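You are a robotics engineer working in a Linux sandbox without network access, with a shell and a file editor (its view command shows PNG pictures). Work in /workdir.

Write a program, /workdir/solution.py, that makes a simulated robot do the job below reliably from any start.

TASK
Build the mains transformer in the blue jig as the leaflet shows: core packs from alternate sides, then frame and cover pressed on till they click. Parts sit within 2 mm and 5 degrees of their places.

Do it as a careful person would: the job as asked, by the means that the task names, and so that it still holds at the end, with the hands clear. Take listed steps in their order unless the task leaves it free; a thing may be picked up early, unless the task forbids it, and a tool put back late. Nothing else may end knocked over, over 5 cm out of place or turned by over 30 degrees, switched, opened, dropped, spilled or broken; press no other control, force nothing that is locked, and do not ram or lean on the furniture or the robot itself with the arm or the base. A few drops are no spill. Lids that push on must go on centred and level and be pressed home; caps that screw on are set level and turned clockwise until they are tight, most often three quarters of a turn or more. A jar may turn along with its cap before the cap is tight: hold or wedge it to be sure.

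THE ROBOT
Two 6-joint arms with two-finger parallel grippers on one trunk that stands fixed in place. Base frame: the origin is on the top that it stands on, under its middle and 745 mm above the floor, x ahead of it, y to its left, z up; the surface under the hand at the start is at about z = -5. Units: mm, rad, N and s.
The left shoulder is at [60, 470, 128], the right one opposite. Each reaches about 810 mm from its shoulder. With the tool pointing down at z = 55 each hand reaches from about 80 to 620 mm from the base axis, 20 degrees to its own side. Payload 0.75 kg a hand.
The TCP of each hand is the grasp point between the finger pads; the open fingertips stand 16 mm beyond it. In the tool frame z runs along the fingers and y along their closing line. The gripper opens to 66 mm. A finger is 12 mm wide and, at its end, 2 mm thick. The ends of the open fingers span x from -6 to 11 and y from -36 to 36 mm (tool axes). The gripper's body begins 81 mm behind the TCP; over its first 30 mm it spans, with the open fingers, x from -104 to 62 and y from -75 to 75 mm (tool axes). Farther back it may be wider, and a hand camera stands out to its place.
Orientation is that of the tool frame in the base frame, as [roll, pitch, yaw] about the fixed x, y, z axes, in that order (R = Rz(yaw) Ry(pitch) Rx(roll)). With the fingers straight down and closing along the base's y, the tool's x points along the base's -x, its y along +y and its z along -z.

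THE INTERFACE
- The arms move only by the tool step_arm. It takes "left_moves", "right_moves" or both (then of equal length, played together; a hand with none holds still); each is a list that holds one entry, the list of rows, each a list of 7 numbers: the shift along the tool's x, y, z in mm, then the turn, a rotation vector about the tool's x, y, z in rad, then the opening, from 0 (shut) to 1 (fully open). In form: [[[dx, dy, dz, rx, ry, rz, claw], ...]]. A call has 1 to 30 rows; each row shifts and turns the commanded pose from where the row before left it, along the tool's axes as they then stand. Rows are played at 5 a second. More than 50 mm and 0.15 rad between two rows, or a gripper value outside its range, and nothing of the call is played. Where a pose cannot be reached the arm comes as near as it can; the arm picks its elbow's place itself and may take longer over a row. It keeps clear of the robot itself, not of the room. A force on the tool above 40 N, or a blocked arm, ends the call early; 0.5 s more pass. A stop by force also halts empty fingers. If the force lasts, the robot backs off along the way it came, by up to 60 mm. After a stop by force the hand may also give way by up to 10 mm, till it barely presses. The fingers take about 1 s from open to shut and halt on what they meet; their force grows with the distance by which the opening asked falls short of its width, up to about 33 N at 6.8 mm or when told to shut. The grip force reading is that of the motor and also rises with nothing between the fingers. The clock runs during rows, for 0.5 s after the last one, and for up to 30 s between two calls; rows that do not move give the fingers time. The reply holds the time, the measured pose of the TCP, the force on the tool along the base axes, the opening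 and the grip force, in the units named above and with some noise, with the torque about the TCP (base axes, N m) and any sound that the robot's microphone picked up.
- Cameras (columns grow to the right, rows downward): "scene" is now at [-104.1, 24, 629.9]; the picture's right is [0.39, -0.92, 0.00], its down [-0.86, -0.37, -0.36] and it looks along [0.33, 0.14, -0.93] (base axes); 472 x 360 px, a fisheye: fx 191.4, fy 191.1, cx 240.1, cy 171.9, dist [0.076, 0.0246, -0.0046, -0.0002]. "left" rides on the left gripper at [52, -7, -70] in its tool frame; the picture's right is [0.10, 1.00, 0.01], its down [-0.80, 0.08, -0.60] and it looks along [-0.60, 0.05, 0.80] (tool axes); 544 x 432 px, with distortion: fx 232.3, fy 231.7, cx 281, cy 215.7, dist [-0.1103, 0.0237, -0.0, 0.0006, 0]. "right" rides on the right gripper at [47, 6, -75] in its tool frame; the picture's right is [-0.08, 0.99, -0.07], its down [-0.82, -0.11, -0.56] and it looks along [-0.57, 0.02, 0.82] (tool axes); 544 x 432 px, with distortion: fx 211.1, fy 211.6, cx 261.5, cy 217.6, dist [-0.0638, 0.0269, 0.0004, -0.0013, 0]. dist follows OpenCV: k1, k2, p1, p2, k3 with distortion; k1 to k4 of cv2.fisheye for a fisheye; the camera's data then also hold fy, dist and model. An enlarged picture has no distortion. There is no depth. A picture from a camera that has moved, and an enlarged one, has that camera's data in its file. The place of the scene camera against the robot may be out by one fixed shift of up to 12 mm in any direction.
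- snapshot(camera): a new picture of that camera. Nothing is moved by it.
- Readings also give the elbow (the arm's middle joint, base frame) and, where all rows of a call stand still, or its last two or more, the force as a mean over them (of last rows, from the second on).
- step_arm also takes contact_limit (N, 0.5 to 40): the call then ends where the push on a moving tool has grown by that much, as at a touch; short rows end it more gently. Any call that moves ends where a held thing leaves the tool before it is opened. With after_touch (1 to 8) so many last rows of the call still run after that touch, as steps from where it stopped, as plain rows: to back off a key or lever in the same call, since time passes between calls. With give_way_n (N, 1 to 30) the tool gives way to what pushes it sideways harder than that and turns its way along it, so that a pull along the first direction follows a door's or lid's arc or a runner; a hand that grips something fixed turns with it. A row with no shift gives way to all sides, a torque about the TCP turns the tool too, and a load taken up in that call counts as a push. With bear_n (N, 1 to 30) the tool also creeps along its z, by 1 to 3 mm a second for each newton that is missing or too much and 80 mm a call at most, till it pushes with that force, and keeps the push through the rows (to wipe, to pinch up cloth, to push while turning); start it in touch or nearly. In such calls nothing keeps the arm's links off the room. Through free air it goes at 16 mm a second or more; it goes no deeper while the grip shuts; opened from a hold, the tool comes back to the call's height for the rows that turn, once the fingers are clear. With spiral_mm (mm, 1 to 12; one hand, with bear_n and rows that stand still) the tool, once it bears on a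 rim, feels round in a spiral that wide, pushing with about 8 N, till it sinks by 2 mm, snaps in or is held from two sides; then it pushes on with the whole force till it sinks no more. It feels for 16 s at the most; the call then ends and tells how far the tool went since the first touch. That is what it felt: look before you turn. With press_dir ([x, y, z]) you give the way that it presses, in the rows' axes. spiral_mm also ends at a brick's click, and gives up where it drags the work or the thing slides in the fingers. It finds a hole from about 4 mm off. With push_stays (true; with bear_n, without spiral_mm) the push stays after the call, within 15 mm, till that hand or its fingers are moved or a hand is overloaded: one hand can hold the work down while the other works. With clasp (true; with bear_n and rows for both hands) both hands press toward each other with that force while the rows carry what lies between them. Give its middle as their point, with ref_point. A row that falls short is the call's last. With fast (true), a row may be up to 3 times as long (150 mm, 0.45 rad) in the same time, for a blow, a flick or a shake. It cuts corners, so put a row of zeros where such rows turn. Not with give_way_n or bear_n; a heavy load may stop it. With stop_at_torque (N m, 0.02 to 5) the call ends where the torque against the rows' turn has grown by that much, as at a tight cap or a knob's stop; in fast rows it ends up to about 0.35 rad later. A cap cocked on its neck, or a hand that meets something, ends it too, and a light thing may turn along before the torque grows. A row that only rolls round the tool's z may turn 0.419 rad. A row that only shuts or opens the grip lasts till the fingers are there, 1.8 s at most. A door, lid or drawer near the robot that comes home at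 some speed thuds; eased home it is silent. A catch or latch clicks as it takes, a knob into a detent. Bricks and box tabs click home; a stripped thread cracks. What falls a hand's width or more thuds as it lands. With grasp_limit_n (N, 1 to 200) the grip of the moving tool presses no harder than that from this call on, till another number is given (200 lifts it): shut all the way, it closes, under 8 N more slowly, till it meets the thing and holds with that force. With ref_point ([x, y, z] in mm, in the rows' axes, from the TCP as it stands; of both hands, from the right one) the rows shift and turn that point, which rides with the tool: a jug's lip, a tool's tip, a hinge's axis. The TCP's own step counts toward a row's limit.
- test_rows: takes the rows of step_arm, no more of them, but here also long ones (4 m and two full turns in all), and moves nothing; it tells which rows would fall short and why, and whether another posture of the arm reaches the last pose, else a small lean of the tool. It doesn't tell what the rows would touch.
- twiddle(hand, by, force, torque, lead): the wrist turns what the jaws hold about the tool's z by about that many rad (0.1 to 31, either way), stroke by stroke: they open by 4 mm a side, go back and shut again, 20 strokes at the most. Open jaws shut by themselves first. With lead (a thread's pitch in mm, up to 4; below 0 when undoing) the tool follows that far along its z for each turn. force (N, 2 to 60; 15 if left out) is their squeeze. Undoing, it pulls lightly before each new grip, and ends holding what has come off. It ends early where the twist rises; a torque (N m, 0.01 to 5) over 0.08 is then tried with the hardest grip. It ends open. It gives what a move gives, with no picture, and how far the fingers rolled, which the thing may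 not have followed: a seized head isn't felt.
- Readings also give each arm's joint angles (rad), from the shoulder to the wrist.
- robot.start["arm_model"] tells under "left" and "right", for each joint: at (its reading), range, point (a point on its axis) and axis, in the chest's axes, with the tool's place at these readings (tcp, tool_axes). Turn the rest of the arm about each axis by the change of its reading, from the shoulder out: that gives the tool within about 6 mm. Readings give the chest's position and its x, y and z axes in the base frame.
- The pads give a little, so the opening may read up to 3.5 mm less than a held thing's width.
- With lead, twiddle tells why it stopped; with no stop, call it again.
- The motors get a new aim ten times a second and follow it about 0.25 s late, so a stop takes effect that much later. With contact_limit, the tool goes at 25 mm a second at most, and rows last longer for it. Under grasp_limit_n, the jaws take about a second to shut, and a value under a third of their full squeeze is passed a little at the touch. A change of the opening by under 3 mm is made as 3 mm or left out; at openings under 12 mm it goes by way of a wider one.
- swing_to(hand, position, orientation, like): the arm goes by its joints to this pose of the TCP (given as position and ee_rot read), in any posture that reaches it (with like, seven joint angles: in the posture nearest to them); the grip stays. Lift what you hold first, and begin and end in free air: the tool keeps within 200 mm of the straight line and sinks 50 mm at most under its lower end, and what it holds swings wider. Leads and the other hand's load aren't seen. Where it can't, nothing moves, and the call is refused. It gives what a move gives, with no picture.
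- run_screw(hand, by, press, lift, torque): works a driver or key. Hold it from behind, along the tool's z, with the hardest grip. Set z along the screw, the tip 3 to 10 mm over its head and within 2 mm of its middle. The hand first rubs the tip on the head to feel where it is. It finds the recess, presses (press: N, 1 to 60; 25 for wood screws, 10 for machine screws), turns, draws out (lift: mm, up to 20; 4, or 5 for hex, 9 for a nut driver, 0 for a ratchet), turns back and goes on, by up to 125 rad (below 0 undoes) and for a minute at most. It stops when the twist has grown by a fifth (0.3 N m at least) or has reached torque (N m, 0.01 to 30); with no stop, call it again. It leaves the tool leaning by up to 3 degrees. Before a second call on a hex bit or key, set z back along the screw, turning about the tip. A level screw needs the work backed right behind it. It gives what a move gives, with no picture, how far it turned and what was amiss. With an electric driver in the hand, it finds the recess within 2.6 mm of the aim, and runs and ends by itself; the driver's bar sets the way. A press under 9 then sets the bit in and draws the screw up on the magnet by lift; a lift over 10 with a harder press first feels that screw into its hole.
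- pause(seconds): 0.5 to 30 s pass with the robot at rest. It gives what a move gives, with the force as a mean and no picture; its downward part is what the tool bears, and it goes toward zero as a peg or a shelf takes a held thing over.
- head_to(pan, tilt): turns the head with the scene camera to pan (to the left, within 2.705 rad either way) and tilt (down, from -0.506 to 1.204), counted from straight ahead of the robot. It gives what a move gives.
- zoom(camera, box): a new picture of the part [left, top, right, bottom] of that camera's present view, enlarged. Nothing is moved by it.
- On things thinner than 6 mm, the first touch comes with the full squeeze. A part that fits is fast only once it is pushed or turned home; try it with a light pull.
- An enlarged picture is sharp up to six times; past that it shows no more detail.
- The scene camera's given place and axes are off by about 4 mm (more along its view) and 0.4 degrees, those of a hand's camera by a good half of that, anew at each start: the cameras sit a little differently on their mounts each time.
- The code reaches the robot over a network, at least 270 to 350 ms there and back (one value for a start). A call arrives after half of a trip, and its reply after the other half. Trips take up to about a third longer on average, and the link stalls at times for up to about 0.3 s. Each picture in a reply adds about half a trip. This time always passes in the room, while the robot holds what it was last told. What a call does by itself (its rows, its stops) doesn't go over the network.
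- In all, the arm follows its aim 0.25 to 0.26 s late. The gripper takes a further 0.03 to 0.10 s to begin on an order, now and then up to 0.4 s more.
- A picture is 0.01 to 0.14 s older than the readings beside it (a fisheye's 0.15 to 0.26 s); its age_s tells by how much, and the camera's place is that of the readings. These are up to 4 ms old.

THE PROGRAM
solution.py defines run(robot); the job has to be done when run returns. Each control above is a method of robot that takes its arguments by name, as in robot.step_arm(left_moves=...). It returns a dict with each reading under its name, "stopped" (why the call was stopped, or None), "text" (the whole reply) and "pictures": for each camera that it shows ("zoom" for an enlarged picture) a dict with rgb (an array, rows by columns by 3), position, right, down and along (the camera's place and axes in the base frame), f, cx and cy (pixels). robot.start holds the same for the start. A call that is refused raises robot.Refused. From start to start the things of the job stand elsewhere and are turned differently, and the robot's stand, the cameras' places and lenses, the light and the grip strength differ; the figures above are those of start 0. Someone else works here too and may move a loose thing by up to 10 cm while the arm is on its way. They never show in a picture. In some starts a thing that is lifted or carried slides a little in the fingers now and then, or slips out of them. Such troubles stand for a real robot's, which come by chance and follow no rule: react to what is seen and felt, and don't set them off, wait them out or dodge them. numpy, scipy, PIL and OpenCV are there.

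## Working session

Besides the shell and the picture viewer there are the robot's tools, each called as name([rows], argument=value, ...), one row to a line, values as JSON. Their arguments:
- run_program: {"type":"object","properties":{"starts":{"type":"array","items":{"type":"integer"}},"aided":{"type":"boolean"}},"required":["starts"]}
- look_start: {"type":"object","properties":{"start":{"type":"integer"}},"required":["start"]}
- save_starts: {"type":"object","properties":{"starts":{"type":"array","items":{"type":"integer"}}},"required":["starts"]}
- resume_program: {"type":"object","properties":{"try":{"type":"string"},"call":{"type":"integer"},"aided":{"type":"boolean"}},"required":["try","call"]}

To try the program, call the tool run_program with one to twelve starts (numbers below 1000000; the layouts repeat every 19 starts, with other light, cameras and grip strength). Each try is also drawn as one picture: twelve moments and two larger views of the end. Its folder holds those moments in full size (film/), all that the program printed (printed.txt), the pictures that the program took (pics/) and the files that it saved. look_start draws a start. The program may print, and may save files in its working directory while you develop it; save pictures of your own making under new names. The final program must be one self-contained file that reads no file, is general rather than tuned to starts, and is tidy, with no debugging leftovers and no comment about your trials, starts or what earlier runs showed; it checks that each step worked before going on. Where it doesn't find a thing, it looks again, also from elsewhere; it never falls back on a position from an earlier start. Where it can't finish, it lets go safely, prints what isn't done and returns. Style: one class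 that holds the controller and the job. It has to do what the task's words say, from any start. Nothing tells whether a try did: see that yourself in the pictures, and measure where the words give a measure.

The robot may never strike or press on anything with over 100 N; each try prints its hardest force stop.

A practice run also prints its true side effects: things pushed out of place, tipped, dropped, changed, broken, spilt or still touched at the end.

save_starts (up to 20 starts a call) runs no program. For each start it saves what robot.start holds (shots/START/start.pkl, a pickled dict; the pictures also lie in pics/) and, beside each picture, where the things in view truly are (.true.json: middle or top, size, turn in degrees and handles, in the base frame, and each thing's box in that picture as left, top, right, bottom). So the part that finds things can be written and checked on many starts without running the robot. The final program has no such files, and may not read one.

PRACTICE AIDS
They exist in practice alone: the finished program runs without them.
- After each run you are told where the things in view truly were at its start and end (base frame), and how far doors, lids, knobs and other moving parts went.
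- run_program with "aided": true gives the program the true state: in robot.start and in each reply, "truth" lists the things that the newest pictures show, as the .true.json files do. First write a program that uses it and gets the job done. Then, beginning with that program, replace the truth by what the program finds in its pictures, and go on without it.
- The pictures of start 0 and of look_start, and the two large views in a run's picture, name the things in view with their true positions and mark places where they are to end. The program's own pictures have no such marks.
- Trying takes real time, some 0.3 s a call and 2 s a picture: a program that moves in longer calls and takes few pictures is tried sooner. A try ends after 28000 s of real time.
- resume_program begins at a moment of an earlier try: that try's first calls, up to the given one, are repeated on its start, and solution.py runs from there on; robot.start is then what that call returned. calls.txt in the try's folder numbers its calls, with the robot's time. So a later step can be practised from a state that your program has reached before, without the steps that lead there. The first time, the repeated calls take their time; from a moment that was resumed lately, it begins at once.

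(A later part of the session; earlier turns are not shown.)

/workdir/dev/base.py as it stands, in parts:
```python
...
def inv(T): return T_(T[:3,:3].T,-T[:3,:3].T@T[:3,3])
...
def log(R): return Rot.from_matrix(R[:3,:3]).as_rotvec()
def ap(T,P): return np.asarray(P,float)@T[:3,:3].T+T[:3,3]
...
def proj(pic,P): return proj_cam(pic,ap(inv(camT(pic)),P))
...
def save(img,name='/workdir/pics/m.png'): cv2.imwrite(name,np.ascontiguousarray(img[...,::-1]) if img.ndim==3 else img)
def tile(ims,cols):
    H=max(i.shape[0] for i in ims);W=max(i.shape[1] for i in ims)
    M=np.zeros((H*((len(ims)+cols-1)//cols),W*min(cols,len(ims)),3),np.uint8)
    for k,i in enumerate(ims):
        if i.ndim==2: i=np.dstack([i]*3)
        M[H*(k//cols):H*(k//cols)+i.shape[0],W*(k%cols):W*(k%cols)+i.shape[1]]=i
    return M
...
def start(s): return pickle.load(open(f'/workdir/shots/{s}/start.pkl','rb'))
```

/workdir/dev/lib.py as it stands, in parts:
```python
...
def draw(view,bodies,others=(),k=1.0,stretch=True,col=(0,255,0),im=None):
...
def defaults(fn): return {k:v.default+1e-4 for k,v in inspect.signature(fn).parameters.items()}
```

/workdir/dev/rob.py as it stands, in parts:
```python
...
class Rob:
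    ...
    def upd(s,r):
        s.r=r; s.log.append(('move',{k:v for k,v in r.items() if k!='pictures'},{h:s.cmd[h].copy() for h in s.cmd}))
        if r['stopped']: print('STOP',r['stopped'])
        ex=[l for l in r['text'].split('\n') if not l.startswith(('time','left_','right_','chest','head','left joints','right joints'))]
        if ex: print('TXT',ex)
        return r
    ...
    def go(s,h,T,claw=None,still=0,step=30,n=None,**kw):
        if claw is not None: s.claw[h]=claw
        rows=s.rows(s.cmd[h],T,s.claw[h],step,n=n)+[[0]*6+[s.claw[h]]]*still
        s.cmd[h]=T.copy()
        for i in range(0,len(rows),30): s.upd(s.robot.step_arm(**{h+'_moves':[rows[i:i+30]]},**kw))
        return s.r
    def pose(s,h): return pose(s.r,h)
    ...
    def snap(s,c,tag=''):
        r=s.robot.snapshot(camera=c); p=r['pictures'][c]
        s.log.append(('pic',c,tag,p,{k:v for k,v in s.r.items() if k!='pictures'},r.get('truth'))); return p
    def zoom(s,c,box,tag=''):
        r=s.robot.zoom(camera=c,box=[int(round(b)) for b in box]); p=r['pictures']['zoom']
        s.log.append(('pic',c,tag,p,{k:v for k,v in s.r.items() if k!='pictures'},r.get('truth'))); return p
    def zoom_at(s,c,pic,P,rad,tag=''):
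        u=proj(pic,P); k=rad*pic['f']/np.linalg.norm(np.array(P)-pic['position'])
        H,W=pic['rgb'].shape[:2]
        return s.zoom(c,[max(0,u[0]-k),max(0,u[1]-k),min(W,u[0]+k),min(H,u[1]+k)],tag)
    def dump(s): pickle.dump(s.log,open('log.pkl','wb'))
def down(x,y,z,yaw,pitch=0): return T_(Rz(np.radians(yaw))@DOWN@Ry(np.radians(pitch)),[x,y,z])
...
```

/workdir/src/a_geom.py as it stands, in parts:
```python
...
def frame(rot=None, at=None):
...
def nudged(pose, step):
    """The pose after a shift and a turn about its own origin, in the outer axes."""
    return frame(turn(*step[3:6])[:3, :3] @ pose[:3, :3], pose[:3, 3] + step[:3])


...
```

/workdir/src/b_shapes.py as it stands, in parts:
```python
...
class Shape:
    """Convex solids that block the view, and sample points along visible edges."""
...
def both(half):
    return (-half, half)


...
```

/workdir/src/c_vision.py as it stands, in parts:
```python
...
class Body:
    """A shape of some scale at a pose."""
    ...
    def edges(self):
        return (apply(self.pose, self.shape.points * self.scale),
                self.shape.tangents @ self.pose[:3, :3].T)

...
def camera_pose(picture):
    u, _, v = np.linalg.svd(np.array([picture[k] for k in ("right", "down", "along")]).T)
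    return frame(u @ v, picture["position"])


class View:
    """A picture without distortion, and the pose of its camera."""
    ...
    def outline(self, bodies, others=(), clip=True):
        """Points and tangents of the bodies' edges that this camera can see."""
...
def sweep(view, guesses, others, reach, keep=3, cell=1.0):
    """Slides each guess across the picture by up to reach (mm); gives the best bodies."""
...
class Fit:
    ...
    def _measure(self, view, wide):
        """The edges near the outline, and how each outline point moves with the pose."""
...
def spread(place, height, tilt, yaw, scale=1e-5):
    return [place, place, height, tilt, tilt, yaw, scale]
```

View /workdir/pics/m.png

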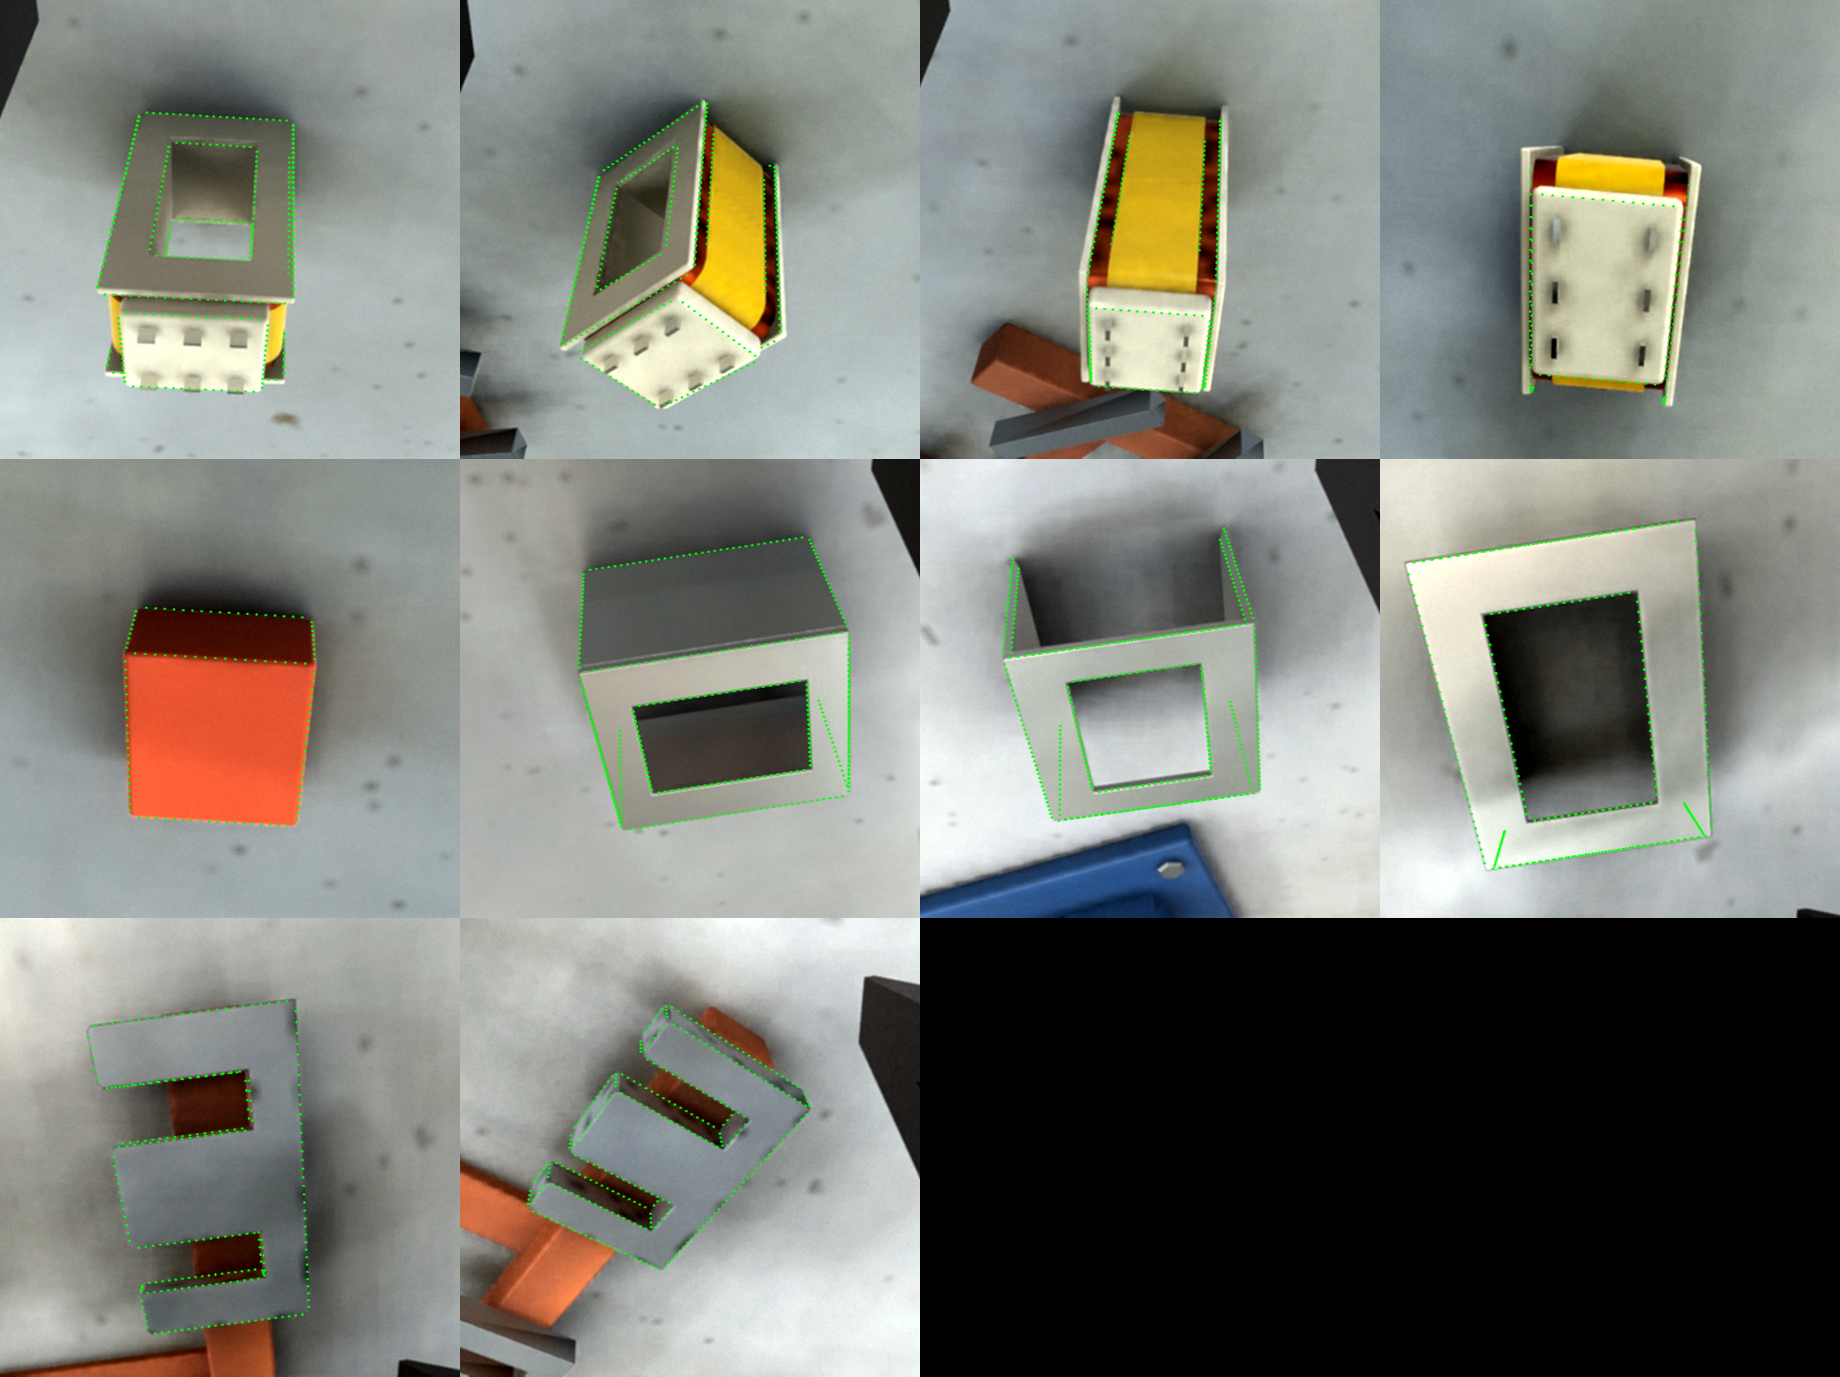

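```bash
cd /workdir && cat > solution.py <<'E'
import sys; sys.path.insert(0,'/workdir/dev')
from rob import *
def run(robot):
    b=Rob(robot)
    try:
        for h,s in (('left',1),('right',-1)):
            T=b.cmd[h].copy(); T[2,3]=max(T[2,3],260); T[:2,3]+=(np.array([60,s*470])-T[:2,3])*.1; b.go(h,T)
            b.go(h,down(330,s*450,240,0))
        b.upd(robot.head_to(pan=0,tilt=1.2))
        p=b.snap('scene','over')
        for x in (-130,120,390):
            for y in (290,0,-290):
                b.zoom_at('scene',p,[x,y,0],200,'tile')
        for c in (1,.5,0):
            b.upd(robot.step_arm(left_moves=[[[0]*6+[c]]*2],right_moves=[[[0]*6+[c]]*2]))
            for h in('left','right'):
                p=robot.start['pictures'][h]; u=proj(p,ap(pose(robot.start,h),[0,0,0])); k=p['f']*.6
                b.zoom(h,[u[0]-k,u[1]-.8*k,u[0]+k,u[1]+.8*k],'finger')
        for pan in (2.5,-2.5):
            b.upd(robot.head_to(pan=pan,tilt=1.2))
            p=b.snap('scene','back')
            b.zoom_at('scene',p,[-200,100*np.sign(pan),130],200,'leaf')
    finally: b.dump()
E
```

```text
(no output)
```

run_program(starts=[0,1,2,3,4,7,9,16])

```text
start 0: the program ran to its end; ended at 30 s after 30 calls; force stops 0; side effects: none; picture: runs/008_start0/film.png
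truly, at the start (base frame, mm): mains coil middle [338.0, 232.0, 23.0], turned 157.0 degrees; e-shaped core pack middle [-100.0, -210.0, 13.0], turned 28.0 degrees; straight core pack middle [241.0, 66.0, 13.0], turned 152.0 degrees; e-shaped core pack middle [-21.0, -169.0, 13.0], turned 28.0 degrees; straight core pack middle [306.0, 115.0, 13.0], turned 123.0 degrees; e-shaped core pack middle [-143.0, -128.0, 13.0], turned 28.0 degrees; straight core pack middle [200.0, 116.0, 13.0], turned 123.0 degrees; e-shaped core pack middle [-75.0, -79.0, 13.0], turned -104.0 degrees; straight core pack middle [282.0, 155.0, 13.0], turned -83.0 degrees; clamp frame middle [124.0, -189.0, 13.0], turned 32.0 degrees; terminal cover middle [243.0, 409.0, 3.0], turned 55.0 degrees; short pack rest middle [253.0, 115.0, 2.0], turned 33.0 degrees
truly, at the end (base frame, mm): mains coil middle [338.0, 232.0, 23.0], turned 157.0 degrees; e-shaped core pack middle [-100.0, -210.0, 13.0], turned 28.0 degrees; straight core pack middle [241.0, 66.0, 13.0], turned 152.0 degrees; e-shaped core pack middle [-21.0, -169.0, 13.0], turned 28.0 degrees; straight core pack middle [306.0, 115.0, 13.0], turned 123.0 degrees; e-shaped core pack middle [-143.0, -128.0, 13.0], turned 28.0 degrees; straight core pack middle [200.0, 116.0, 13.0], turned 123.0 degrees; e-shaped core pack middle [-75.0, -79.0, 13.0], turned -104.0 degrees; straight core pack middle [282.0, 155.0, 13.0], turned -83.0 degrees; clamp frame middle [124.0, -189.0, 13.0], turned 32.0 degrees; terminal cover middle [243.0, 409.0, 3.0], turned 55.0 degrees; short pack rest middle [253.0, 115.0, 2.0], turned 33.0 degrees

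start 1: the program ran to its end; ended at 29 s after 30 calls; force stops 0; side effects: none; picture: runs/008_start1/film.png
truly, at the start (base frame, mm): mains coil middle [265.0, 99.0, 29.0], turned 98.0 degrees; e-shaped core pack middle [96.0, 307.0, 18.0], turned -179.0 degrees; straight core pack middle [64.0, -188.0, 17.0], turned 55.0 degrees; e-shaped core pack middle [20.0, 302.0, 18.0], turned 3.0 degrees; straight core pack middle [138.0, -239.0, 17.0], turned 55.0 degrees; e-shaped core pack middle [92.0, 222.0, 18.0], turned -141.0 degrees; straight core pack middle [88.0, -146.0, 17.0], turned -80.0 degrees; e-shaped core pack middle [11.0, 215.0, 18.0], turned -50.0 degrees; straight core pack middle [162.0, -199.0, 17.0], turned -51.0 degrees; clamp frame middle [176.0, 298.0, 19.0], turned 99.0 degrees; terminal cover middle [231.0, -1.0, 8.0], turned -41.0 degrees; short pack rest middle [118.0, -189.0, 6.0], turned -35.0 degrees; long pack rest middle [55.0, 261.0, 7.0], turned -179.0 degrees
truly, at the end (base frame, mm): mains coil middle [265.0, 99.0, 29.0], turned 98.0 degrees; e-shaped core pack middle [96.0, 307.0, 18.0], turned -179.0 degrees; straight core pack middle [64.0, -188.0, 17.0], turned 55.0 degrees; e-shaped core pack middle [20.0, 302.0, 18.0], turned 3.0 degrees; straight core pack middle [138.0, -239.0, 17.0], turned 55.0 degrees; e-shaped core pack middle [92.0, 222.0, 18.0], turned -141.0 degrees; straight core pack middle [88.0, -146.0, 17.0], turned -80.0 degrees; e-shaped core pack middle [11.0, 215.0, 18.0], turned -50.0 degrees; straight core pack middle [162.0, -199.0, 17.0], turned -51.0 degrees; clamp frame middle [176.0, 298.0, 19.0], turned 99.0 degrees; terminal cover middle [231.0, -1.0, 8.0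], turned -41.0 degrees; long pack rest middle [55.0, 261.0, 7.0], turned -179.0 degrees; short pack rest middle [118.0, -189.0, 6.0], turned -35.0 degrees

start 2: the program ran to its end; ended at 27 s after 30 calls; force stops 0; side effects: none; picture: runs/008_start2/film.png
truly, at the start (base frame, mm): mains coil middle [21.0, 337.0, 27.0], turned -144.0 degrees; e-shaped core pack middle [-17.0, -263.0, 16.0], turned 58.0 degrees; straight core pack middle [344.0, 81.0, 16.0], turned 144.0 degrees; e-shaped core pack middle [5.0, -174.0, 16.0], turned 64.0 degrees; straight core pack middle [405.0, 151.0, 16.0], turned 55.0 degrees; e-shaped core pack middle [-113.0, -211.0, 16.0], turned 64.0 degrees; straight core pack middle [305.0, 117.0, 16.0], turned -93.0 degrees; e-shaped core pack middle [-84.0, -139.0, 16.0], turned -32.0 degrees; straight core pack middle [348.0, 188.0, 16.0], turned 144.0 degrees; clamp frame middle [122.0, 307.0, 17.0], turned 51.0 degrees; terminal cover middle [303.0, 21.0, 7.0], turned 55.0 degrees; short pack rest middle [346.0, 134.0, 6.0], turned 54.0 degrees
truly, at the end (base frame, mm): mains coil middle [21.0, 337.0, 27.0], turned -144.0 degrees; e-shaped core pack middle [-17.0, -263.0, 16.0], turned 58.0 degrees; straight core pack middle [344.0, 81.0, 16.0], turned 144.0 degrees; e-shaped core pack middle [5.0, -174.0, 16.0], turned 64.0 degrees; straight core pack middle [405.0, 151.0, 16.0], turned 55.0 degrees; e-shaped core pack middle [-113.0, -211.0, 16.0], turned 64.0 degrees; e-shaped core pack middle [-84.0, -139.0, 16.0], turned -32.0 degrees; straight core pack middle [348.0, 188.0, 16.0], turned 144.0 degrees; clamp frame middle [122.0, 307.0, 17.0], turned 51.0 degrees; terminal cover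 middle [303.0, 21.0, 7.0], turned 55.0 degrees; short pack rest middle [346.0, 134.0, 6.0], turned 54.0 degrees

start 3: the program ran to its end; ended at 32 s after 30 calls; force stops 0; side effects: none; picture: runs/008_start3/film.png
truly, at the start (base frame, mm): mains coil middle [218.0, 234.0, 22.0], turned 140.0 degrees; e-shaped core pack middle [504.0, 217.0, 11.0], turned 141.0 degrees; straight core pack middle [38.0, -212.0, 10.0], turned 41.0 degrees; e-shaped core pack middle [438.0, 271.0, 11.0], turned 141.0 degrees; straight core pack middle [93.0, -284.0, 10.0], turned -149.0 degrees; e-shaped core pack middle [453.0, 161.0, 11.0], turned 79.0 degrees; straight core pack middle [81.0, -175.0, 10.0], turned 41.0 degrees; e-shaped core pack middle [382.0, 202.0, 11.0], turned 52.0 degrees; straight core pack middle [137.0, -239.0, 10.0], turned 41.0 degrees; clamp frame middle [321.0, 301.0, 12.0], turned -83.0 degrees; terminal cover middle [493.0, 319.0, 1.0], turned 55.0 degrees; long pack rest middle [444.0, 208.0, 0.0], turned 141.0 degrees; short pack rest middle [88.0, -226.0, 0.0], turned -49.0 degrees
truly, at the end (base frame, mm): mains coil middle [218.0, 234.0, 22.0], turned 140.0 degrees; e-shaped core pack middle [504.0, 217.0, 11.0], turned 141.0 degrees; straight core pack middle [38.0, -212.0, 10.0], turned 41.0 degrees; straight core pack middle [93.0, -284.0, 10.0], turned -149.0 degrees; e-shaped core pack middle [453.0, 161.0, 11.0], turned 79.0 degrees; straight core pack middle [81.0, -175.0, 10.0], turned 41.0 degrees; e-shaped core pack middle [382.0, 202.0, 11.0], turned 52.0 degrees; straight core pack middle [137.0, -239.0, 10.0], turned 41.0 degrees; clamp frame middle [321.0, 301.0, 12.0], turned -83.0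 degrees; terminal cover middle [493.0, 319.0, 1.0], turned 55.0 degrees; long pack rest middle [444.0, 208.0, 0.0], turned 141.0 degrees; short pack rest middle [88.0, -226.0, 0.0], turned -49.0 degrees

start 4: the program ran to its end; ended at 33 s after 30 calls; force stops 0; side effects: none; picture: runs/008_start4/film.png
truly, at the start (base frame, mm): mains coil middle [260.0, 96.0, 24.0], turned -100.0 degrees; e-shaped core pack middle [2.0, -293.0, 15.0], turned 13.0 degrees; straight core pack middle [77.0, 84.0, 15.0], turned 145.0 degrees; e-shaped core pack middle [-48.0, -223.0, 15.0], turned -110.0 degrees; straight core pack middle [126.0, 154.0, 15.0], turned 145.0 degrees; e-shaped core pack middle [-53.0, -335.0, 15.0], turned 124.0 degrees; straight core pack middle [30.0, 117.0, 15.0], turned 145.0 degrees; e-shaped core pack middle [-97.0, -266.0, 15.0], turned 93.0 degrees; straight core pack middle [79.0, 187.0, 15.0], turned 145.0 degrees; clamp frame middle [269.0, 228.0, 15.0], turned 12.0 degrees; terminal cover middle [186.0, -88.0, 5.0], turned 80.0 degrees; short pack rest middle [78.0, 136.0, 5.0], turned 55.0 degrees
truly, at the end (base frame, mm): mains coil middle [260.0, 96.0, 24.0], turned -100.0 degrees; e-shaped core pack middle [2.0, -293.0, 15.0], turned 13.0 degrees; e-shaped core pack middle [-48.0, -223.0, 15.0], turned -110.0 degrees; e-shaped core pack middle [-53.0, -335.0, 15.0], turned 124.0 degrees; straight core pack middle [30.0, 117.0, 15.0], turned 145.0 degrees; e-shaped core pack middle [-97.0, -266.0, 15.0], turned 93.0 degrees; clamp frame middle [269.0, 228.0, 15.0], turned 12.0 degrees; terminal cover middle [186.0, -88.0, 5.0], turned 80.0 degrees

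start 7: the program ran to its end; ended at 32 s after 30 calls; force stops 0; side effects: none; picture: runs/008_start7/film.png
truly, at the start (base frame, mm): mains coil middle [121.0, 87.0, 18.0], turned 62.0 degrees; e-shaped core pack middle [-48.0, -262.0, 8.0], turned 72.0 degrees; straight core pack middle [286.0, 81.0, 8.0], turned -145.0 degrees; e-shaped core pack middle [-31.0, -180.0, 8.0], turned -7.0 degrees; straight core pack middle [360.0, 128.0, 8.0], turned 66.0 degrees; e-shaped core pack middle [-147.0, -231.0, 8.0], turned -8.0 degrees; straight core pack middle [257.0, 116.0, 8.0], turned 124.0 degrees; e-shaped core pack middle [-107.0, -153.0, 8.0], turned 72.0 degrees; straight core pack middle [329.0, 164.0, 8.0], turned 124.0 degrees; clamp frame middle [73.0, 144.0, 8.0], turned -169.0 degrees; terminal cover middle [216.0, 252.0, -2.0], turned -64.0 degrees; short pack rest middle [309.0, 116.0, -2.0], turned 34.0 degrees
truly, at the end (base frame, mm): e-shaped core pack middle [-48.0, -262.0, 8.0], turned 72.0 degrees; straight core pack middle [286.0, 81.0, 8.0], turned -145.0 degrees; e-shaped core pack middle [-31.0, -180.0, 8.0], turned -7.0 degrees; straight core pack middle [360.0, 128.0, 8.0], turned 66.0 degrees; e-shaped core pack middle [-147.0, -231.0, 8.0], turned -8.0 degrees; straight core pack middle [257.0, 116.0, 8.0], turned 124.0 degrees; e-shaped core pack middle [-107.0, -153.0, 8.0], turned 72.0 degrees; straight core pack middle [329.0, 164.0, 8.0], turned 124.0 degrees; clamp frame middle [73.0, 144.0, 8.0], turned -169.0 degrees; terminal cover middle [216.0, 252.0, -2.0], turned -64.0 degrees; short pack rest middle [309.0, 116.0, -2.0], turned 34.0 degrees

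start 9: the program ran to its end; ended at 29 s after 30 calls; force stops 0; side effects: none; picture: runs/008_start9/film.png
truly, at the start (base frame, mm): mains coil middle [217.0, -64.0, 29.0], turned 39.0 degrees; e-shaped core pack middle [7.0, 141.0, 17.0], turned 45.0 degrees; straight core pack middle [84.0, -248.0, 17.0], turned -64.0 degrees; e-shaped core pack middle [70.0, 205.0, 17.0], turned 45.0 degrees; straight core pack middle [8.0, -285.0, 17.0], turned -64.0 degrees; e-shaped core pack middle [-71.0, 209.0, 17.0], turned -43.0 degrees; straight core pack middle [108.0, -298.0, 17.0], turned -64.0 degrees; e-shaped core pack middle [14.0, 268.0, 17.0], turned -71.0 degrees; straight core pack middle [43.0, -343.0, 17.0], turned -64.0 degrees; clamp frame middle [285.0, -134.0, 18.0], turned 4.0 degrees; terminal cover middle [128.0, 149.0, 7.0], turned -37.0 degrees
truly, at the end (base frame, mm): mains coil middle [217.0, -64.0, 29.0], turned 39.0 degrees; e-shaped core pack middle [7.0, 141.0, 17.0], turned 45.0 degrees; straight core pack middle [84.0, -248.0, 17.0], turned -64.0 degrees; e-shaped core pack middle [70.0, 205.0, 17.0], turned 45.0 degrees; straight core pack middle [8.0, -285.0, 17.0], turned -64.0 degrees; e-shaped core pack middle [-71.0, 209.0, 17.0], turned -43.0 degrees; straight core pack middle [108.0, -298.0, 17.0], turned -64.0 degrees; e-shaped core pack middle [14.0, 268.0, 17.0], turned -71.0 degrees; straight core pack middle [43.0, -343.0, 17.0], turned -64.0 degrees; clamp frame middle [285.0, -134.0, 18.0], turned 4.0 degrees; short pack rest middle [58.0, -291.0, 6.0], turned -154.0 degrees

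start 16: the program ran to its end; ended at 33 s after 30 calls; force stops 0; side effects: none; picture: runs/008_start16/film.png
truly, at the start (base frame, mm): mains coil middle [172.0, -187.0, 17.0], turned 173.0 degrees; e-shaped core pack middle [-131.0, -292.0, 8.0], turned -117.0 degrees; straight core pack middle [325.0, 118.0, 8.0], turned 144.0 degrees; e-shaped core pack middle [-57.0, -228.0, 8.0], turned 134.0 degrees; straight core pack middle [377.0, 190.0, 8.0], turned 144.0 degrees; e-shaped core pack middle [-189.0, -256.0, 8.0], turned 61.0 degrees; straight core pack middle [277.0, 153.0, 8.0], turned 144.0 degrees; e-shaped core pack middle [-160.0, -182.0, 8.0], turned -120.0 degrees; straight core pack middle [330.0, 225.0, 8.0], turned 144.0 degrees; clamp frame middle [199.0, 109.0, 7.0], turned 147.0 degrees; terminal cover middle [113.0, 49.0, -2.0], turned 116.0 degrees; short pack rest middle [327.0, 171.0, -3.0], turned 54.0 degrees
truly, at the end (base frame, mm): mains coil middle [172.0, -187.0, 17.0], turned 173.0 degrees; e-shaped core pack middle [-131.0, -292.0, 8.0], turned -117.0 degrees; straight core pack middle [325.0, 118.0, 8.0], turned 144.0 degrees; e-shaped core pack middle [-57.0, -228.0, 8.0], turned 134.0 degrees; straight core pack middle [377.0, 190.0, 8.0], turned 144.0 degrees; e-shaped core pack middle [-189.0, -256.0, 8.0], turned 61.0 degrees; straight core pack middle [277.0, 153.0, 8.0], turned 144.0 degrees; e-shaped core pack middle [-160.0, -182.0, 8.0], turned -120.0 degrees; straight core pack middle [330.0, 225.0, 8.0], turned 144.0 degrees; clamp frame middle [199.0, 109.0, 7.0], turned 147.0 degrees; terminal cover middle [113.0, 49.0, -2.0], turned 116.0 degrees; short pack rest middle [327.0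, 171.0, -3.0], turned 54.0 degrees
```

```bash
ls /workdir/runs
```

```text
001_start0
003_start6
004_start6
006_start0
007_start0
008_start0
008_start1
008_start16
008_start2
008_start3
008_start4
008_start7
008_start9
```

```bash
cd /workdir/dev && cat >> lib.py <<'E'
def pics(run,s='*'):
    return [l for l in pickle.load(open(glob.glob(f'/workdir/runs/{run:03d}_start{s}/log.pkl')[0],'rb')) if l[0]=='pic']
E
python3 - <<'E'
from lib import *
ims=[]
for s in (0,1,2,3,4,7,9,16):
    L=[l for l in pics(8,s) if l[2]=='leaf']
    ims.append(L[0 if s not in(9,) else 1][3]['rgb'])
L=[l for l in pics(8,1) if l[2]=='finger']
ims+=[cv2.resize(l[3]['rgb'],(472,378)) for l in (L[0],L[1],L[3],L[5])]
save(tile(ims,4))
print([(l[4]['left_opening'],l[4]['right_opening']) for l in L])
E
```

```text
[(66.0, 66.0), (66.0, 66.0), (33.0, 33.0), (33.0, 33.0), (0.0, 0.0), (0.0, 0.0)]
```

View /workdir/pics/m.png

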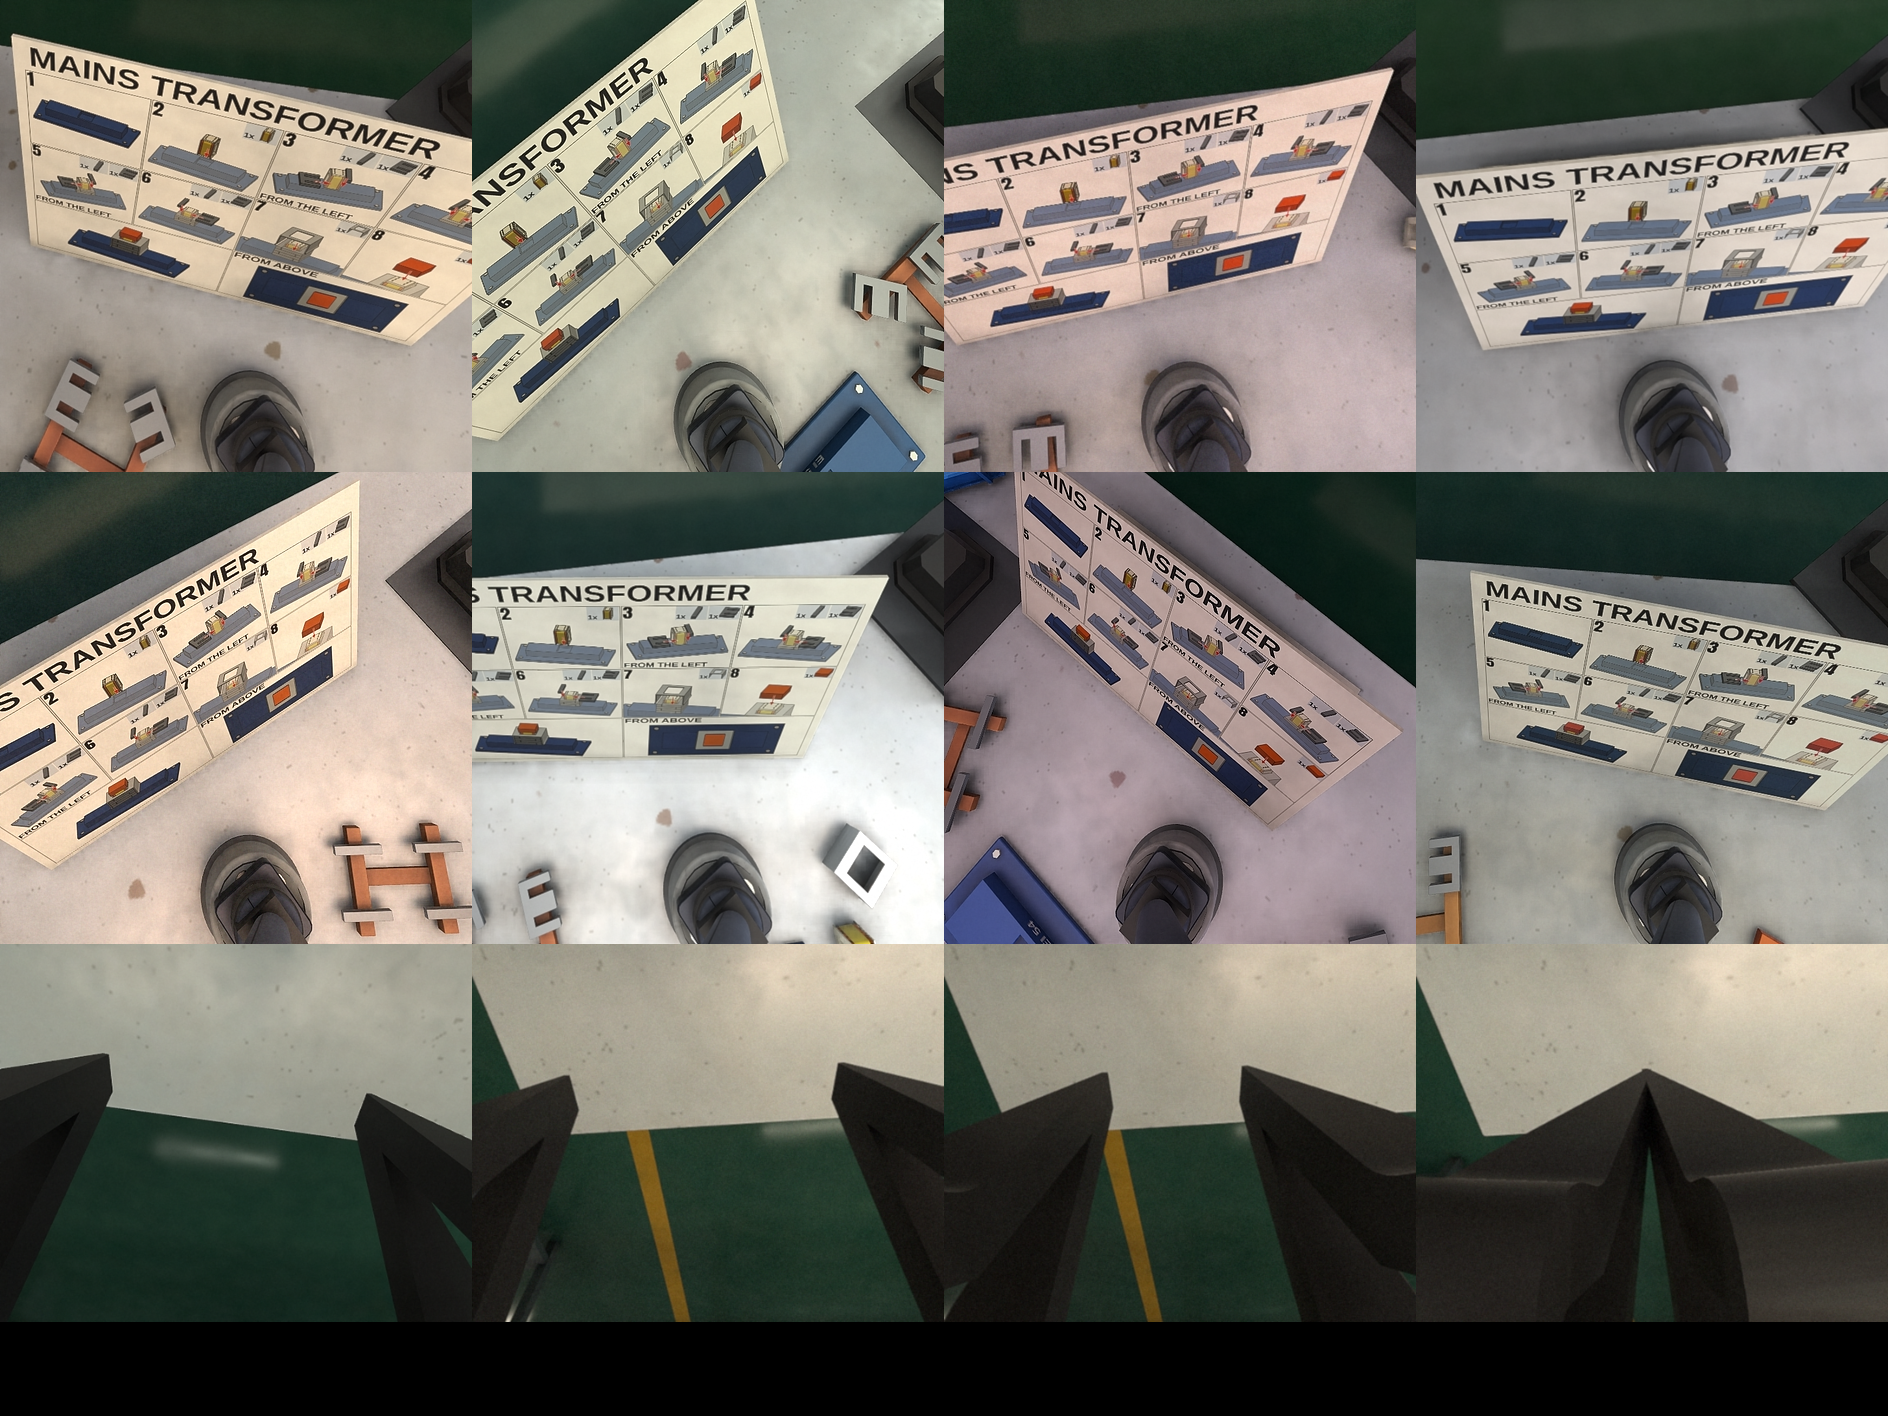

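```bash
cd /workdir/dev && cat >> ../src/b_shapes.py <<'E'
def fingers_shape(opening=66, xf=6, xb=-3, y0=0, toe=0.05, sf=0.3, sb=0.3, th=2, so=0.35, tip=16):
    """Both fingers in the tool frame."""
    def section(side, up):
        inner = opening / 2 + y0 + toe * up
        outer = opening / 2 + th + so * up
        front, back, z = xf + sf * up, xb - sb * up, tip - up
        return [(back, side * inner, z), (front, side * inner, z),
                (front, side * outer, z), (back, side * outer, z)]
    solids, lines = [], []
    for side in both(1):
        end, root = section(side, 0), section(side, 30)
        solids.append(np.array(end + section(side, 70)))
        lines += [end[0:2], end[1:3], (end[0], root[0]), (end[2], root[2])]
    return Shape(solids, lines, 1.0, halo=0.8)


E
cat > fing.py <<'E'
from lib import *
print([(l[2],l[3]['position']) for l in pics(8,0) if l[2] in('over','back')])
items=[]
for s in (0,1,2,3,4,7,9,16):
    for l in pics(8,s):
        if l[2]=='finger' and l[4][l[1]+'_opening']>10:
            v=View(l[3],inv(rpose(l[4],l[1]))@camera_pose(l[3])); items.append((s,l[1],l[4][l[1]+'_opening'],v))
ims=[]
for s,h,o,v in items[:8]:
    b=Body(fingers_shape(o),np.eye(4))
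    c=sweep(v,[b],(),6,1)[0]
    F=Fit([v],[c],spread(4,4,.003,.003))
    print(s,h,o,F.pose[:3,3],F.support)
    v.picture['rgb']=(255*(v.picture['rgb']/255)**.5).astype(np.uint8)
    ims.append(draw(v,[F.body],k=1.15)[80:400])
save(tile(ims[:6],3))
E
python3 fing.py
```

```text
[('over', array([-99.2,  -0. , 629.9])), ('back', array([-208.6,   36.4,  629.9])), ('back', array([-208.6,  -36.5,  629.9]))]
0 left 65.9 [-0.84 -1.04 -2.17] 0.40607445238553397
0 right 65.9 [ 1.6   0.77 -0.63] 0.5826683932985091
0 left 32.9 [ 1.39  0.01 -7.93] 0.4230924139484355
0 right 32.9 [ 1.91  0.7  -1.3 ] 0.3841424246259896
1 left 66.0 [ 1.68 -0.13 -0.54] 0.5392407300398734
1 right 66.0 [ 2.41 -0.48 -1.95] 0.6138092803164469
1 left 33.0 [ 2.18 -0.28 -2.48] 0.34929121802578267
1 right 33.0 [ 3.32 -0.48 -7.5 ] 0.44700038237903195
```

View /workdir/pics/m.png

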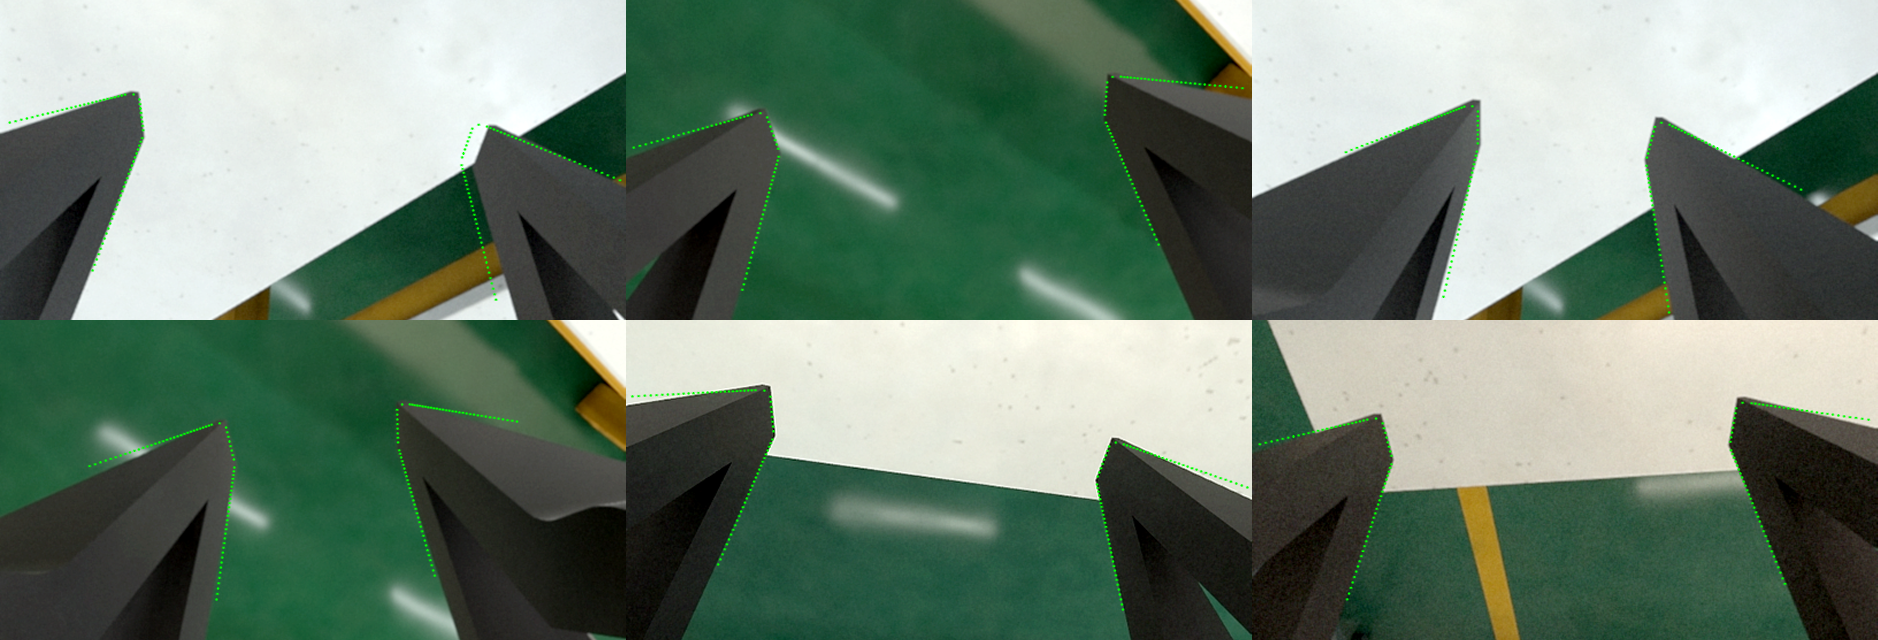

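```bash
cd /workdir/dev && cat >> lib.py <<'E'
def fitdims2(fn,p0,free,groups,sig=(1.5,1,.7,.5,.3,.2,.15,.1,.1),psd=None):
    """groups: dict(views=[(view,extra kwargs,others)],pose,prior,scale,spread); shape parameters and poses refined jointly"""
    p=dict(p0); n=len(free)
    for sgm in sig:
      for rep in range(2):
        H=np.diag([1/(psd or {}).get(k,1.)**2 for k in free]); g=np.zeros(n); sup=[]; cache={}; back=[]
        for G in groups:
            st_=1/np.array(G['spread'])**2
            AA=np.diag(st_); Ar=-st_*np.r_[gap(G['prior'],G['pose']),np.log(G['scale']/G.setdefault('scale0',G['scale']))]; AJ=np.zeros((7,n)); hs=[]
            for v,kw,oth in G['views']:
                key=str(kw)
                if key not in cache:
                    sh=fn(**{**p,**kw}); dP=[]
                    for k in free:
                        for e in (1e-5,-1e-5):
                            s2=fn(**{**p,**kw,k:p[k]+e})
                            if len(s2.points)==len(sh.points) and np.abs(s2.points-sh.points).max()<3e-3: break
                        dP.append((s2.points-sh.points)/e)
                    cache[key]=sh,dP
                sh,dP=cache[key]
                F=Fit.__new__(Fit); F.pose,F.scale,F._members,F.others=G['pose'],G['scale'],[(sh,np.eye(4))],oth; b=F.body
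                pts,_=v.outline([b],oth); allp=b.edges()[0]
                idx=[np.abs(allp-q).sum(1).argmin() for q in pts]
                rates,off,st,den,share=F._measure(v,max(sgm*1.5,.5))
                sg=np.hypot(.7,sgm*den)
                lk=st*np.exp(-.5*(off/sg[:,None])**2); m=lk.sum(1); w=share*m/(m+.25)/sg**2; r=(lk*off).sum(1)/(m+1e-9); hs.append(lk.max(1).mean())
                J=np.stack([((d[idx]*b.scale)@b.pose[:3,:3].T*rates[:,:3]).sum(1) for d in dP],1)
                A=rates; AA=AA+(A.T*w)@A; AJ+=(A.T*w)@J; Ar=Ar+(A.T*w)@r; H+=(J.T*w)@J; g+=(J.T*w)@r
            H-=AJ.T@np.linalg.solve(AA,AJ); g-=AJ.T@np.linalg.solve(AA,Ar); back.append((AA,AJ,Ar)); sup.append(np.mean(hs))
        d=np.linalg.solve(H,g)
        for k,x in zip(free,d): p[k]+=x
        for G,(AA,AJ,Ar) in zip(groups,back):
            e=np.linalg.solve(AA,Ar-AJ@d); G['pose']=nudged(G['pose'],e); G['scale']*=np.exp(e[6])
    sd=np.sqrt(np.diag(np.linalg.inv(H)))
    print(', '.join(f'{k}={p[k]:.3f}({s:.2f})' for k,s in zip(free,sd)),np.array(sup))
    return p
E
python3 - <<'E'
import re
s=open('../src/b_shapes.py').read()
s=s.replace("th=2, so=0.35, tip=16):","th=2, so=0.35, tip=16, k=0.5):").replace("opening / 2 +","opening * k +")
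open('../src/b_shapes.py','w').write(s)
E
cat > fing.py <<'E'
from lib import *
groups=[]
for s in (0,1,2,3,4,7,9,16):
  for h in HANDS:
    V=[(View(l[3],inv(rpose(l[4],l[1]))@camera_pose(l[3])),dict(opening=round(l[4][h+'_opening'])),()) for l in pics(8,s) if l[2]=='finger' and l[1]==h and l[4][h+'_opening']>10]
    groups.append(dict(views=V,pose=np.eye(4),prior=np.eye(4),scale=1.,spread=spread(2,2,.004,.004)))
p=defaults(fingers_shape); p.update(xf=8,xb=-1.5,so=.3,sf=.25,y0=.5,toe=.06)
for G in groups:
    v=G['views'][0][0]; G['pose']=sweep(v,[Body(fingers_shape(**p),frame(at=v.pose[:3,2]*d)) for d in range(-5,6)],(),6,1,.5)[0].pose
p=fitdims2(fingers_shape,p,['xf','xb','y0','toe','sf','sb','th','so','tip'],groups,psd=dict(toe=.03,sf=.05,sb=.05,so=.05))
for G in groups: print(gap(np.eye(4),G['pose'])*[1,1,1,57,57,57])
E
python3 fing.py
```

```text
xf=8.865(0.41), xb=-1.211(0.41), y0=-0.067(0.02), toe=0.096(0.00), sf=0.213(0.00), sb=0.351(0.00), th=1.405(0.08), so=0.405(0.01), tip=15.048(0.45) [0.91 0.93 0.95 0.95 0.93 0.94 0.94 0.83 0.94 0.95 0.91 0.85 0.91 0.89 0.77 0.95]
[-1.31  0.13 -4.88 -0.13 -0.25 -0.06]
[-0.64  0.58  0.61 -0.39  0.   -0.15]
[-0.41 -0.14  0.83 -0.24  0.14 -0.01]
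[ 0.36 -0.58 -0.72 -0.18  0.17 -0.19]
[ 1.41  4.68 -1.08 -0.13  0.14  0.02]
[-1.55  1.48  2.34 -0.14 -0.11 -0.5 ]
[-0.98  1.61  3.33 -0.01 -0.01  0.27]
[-0.65  0.22 -1.99  0.05  0.15 -0.03]
[ 1.34  0.29 -3.97  0.02 -0.13  0.02]
[ 2.48 -1.38  2.57 -0.    0.24  0.01]
[-0.55  1.24  3.23  0.08 -0.05  0.12]
[ 3.05 -1.5  -1.93  0.19 -0.12  0.13]
[-0.51  1.68 -1.11  0.52  0.12 -0.02]
[-2.34 -2.12  4.25 -0.06  0.11 -0.15]
[ 1.56  1.23 -2.41 -0.04 -0.11 -0.06]
[-1.19  0.68  0.93 -0.23 -0.14 -0.35]
```

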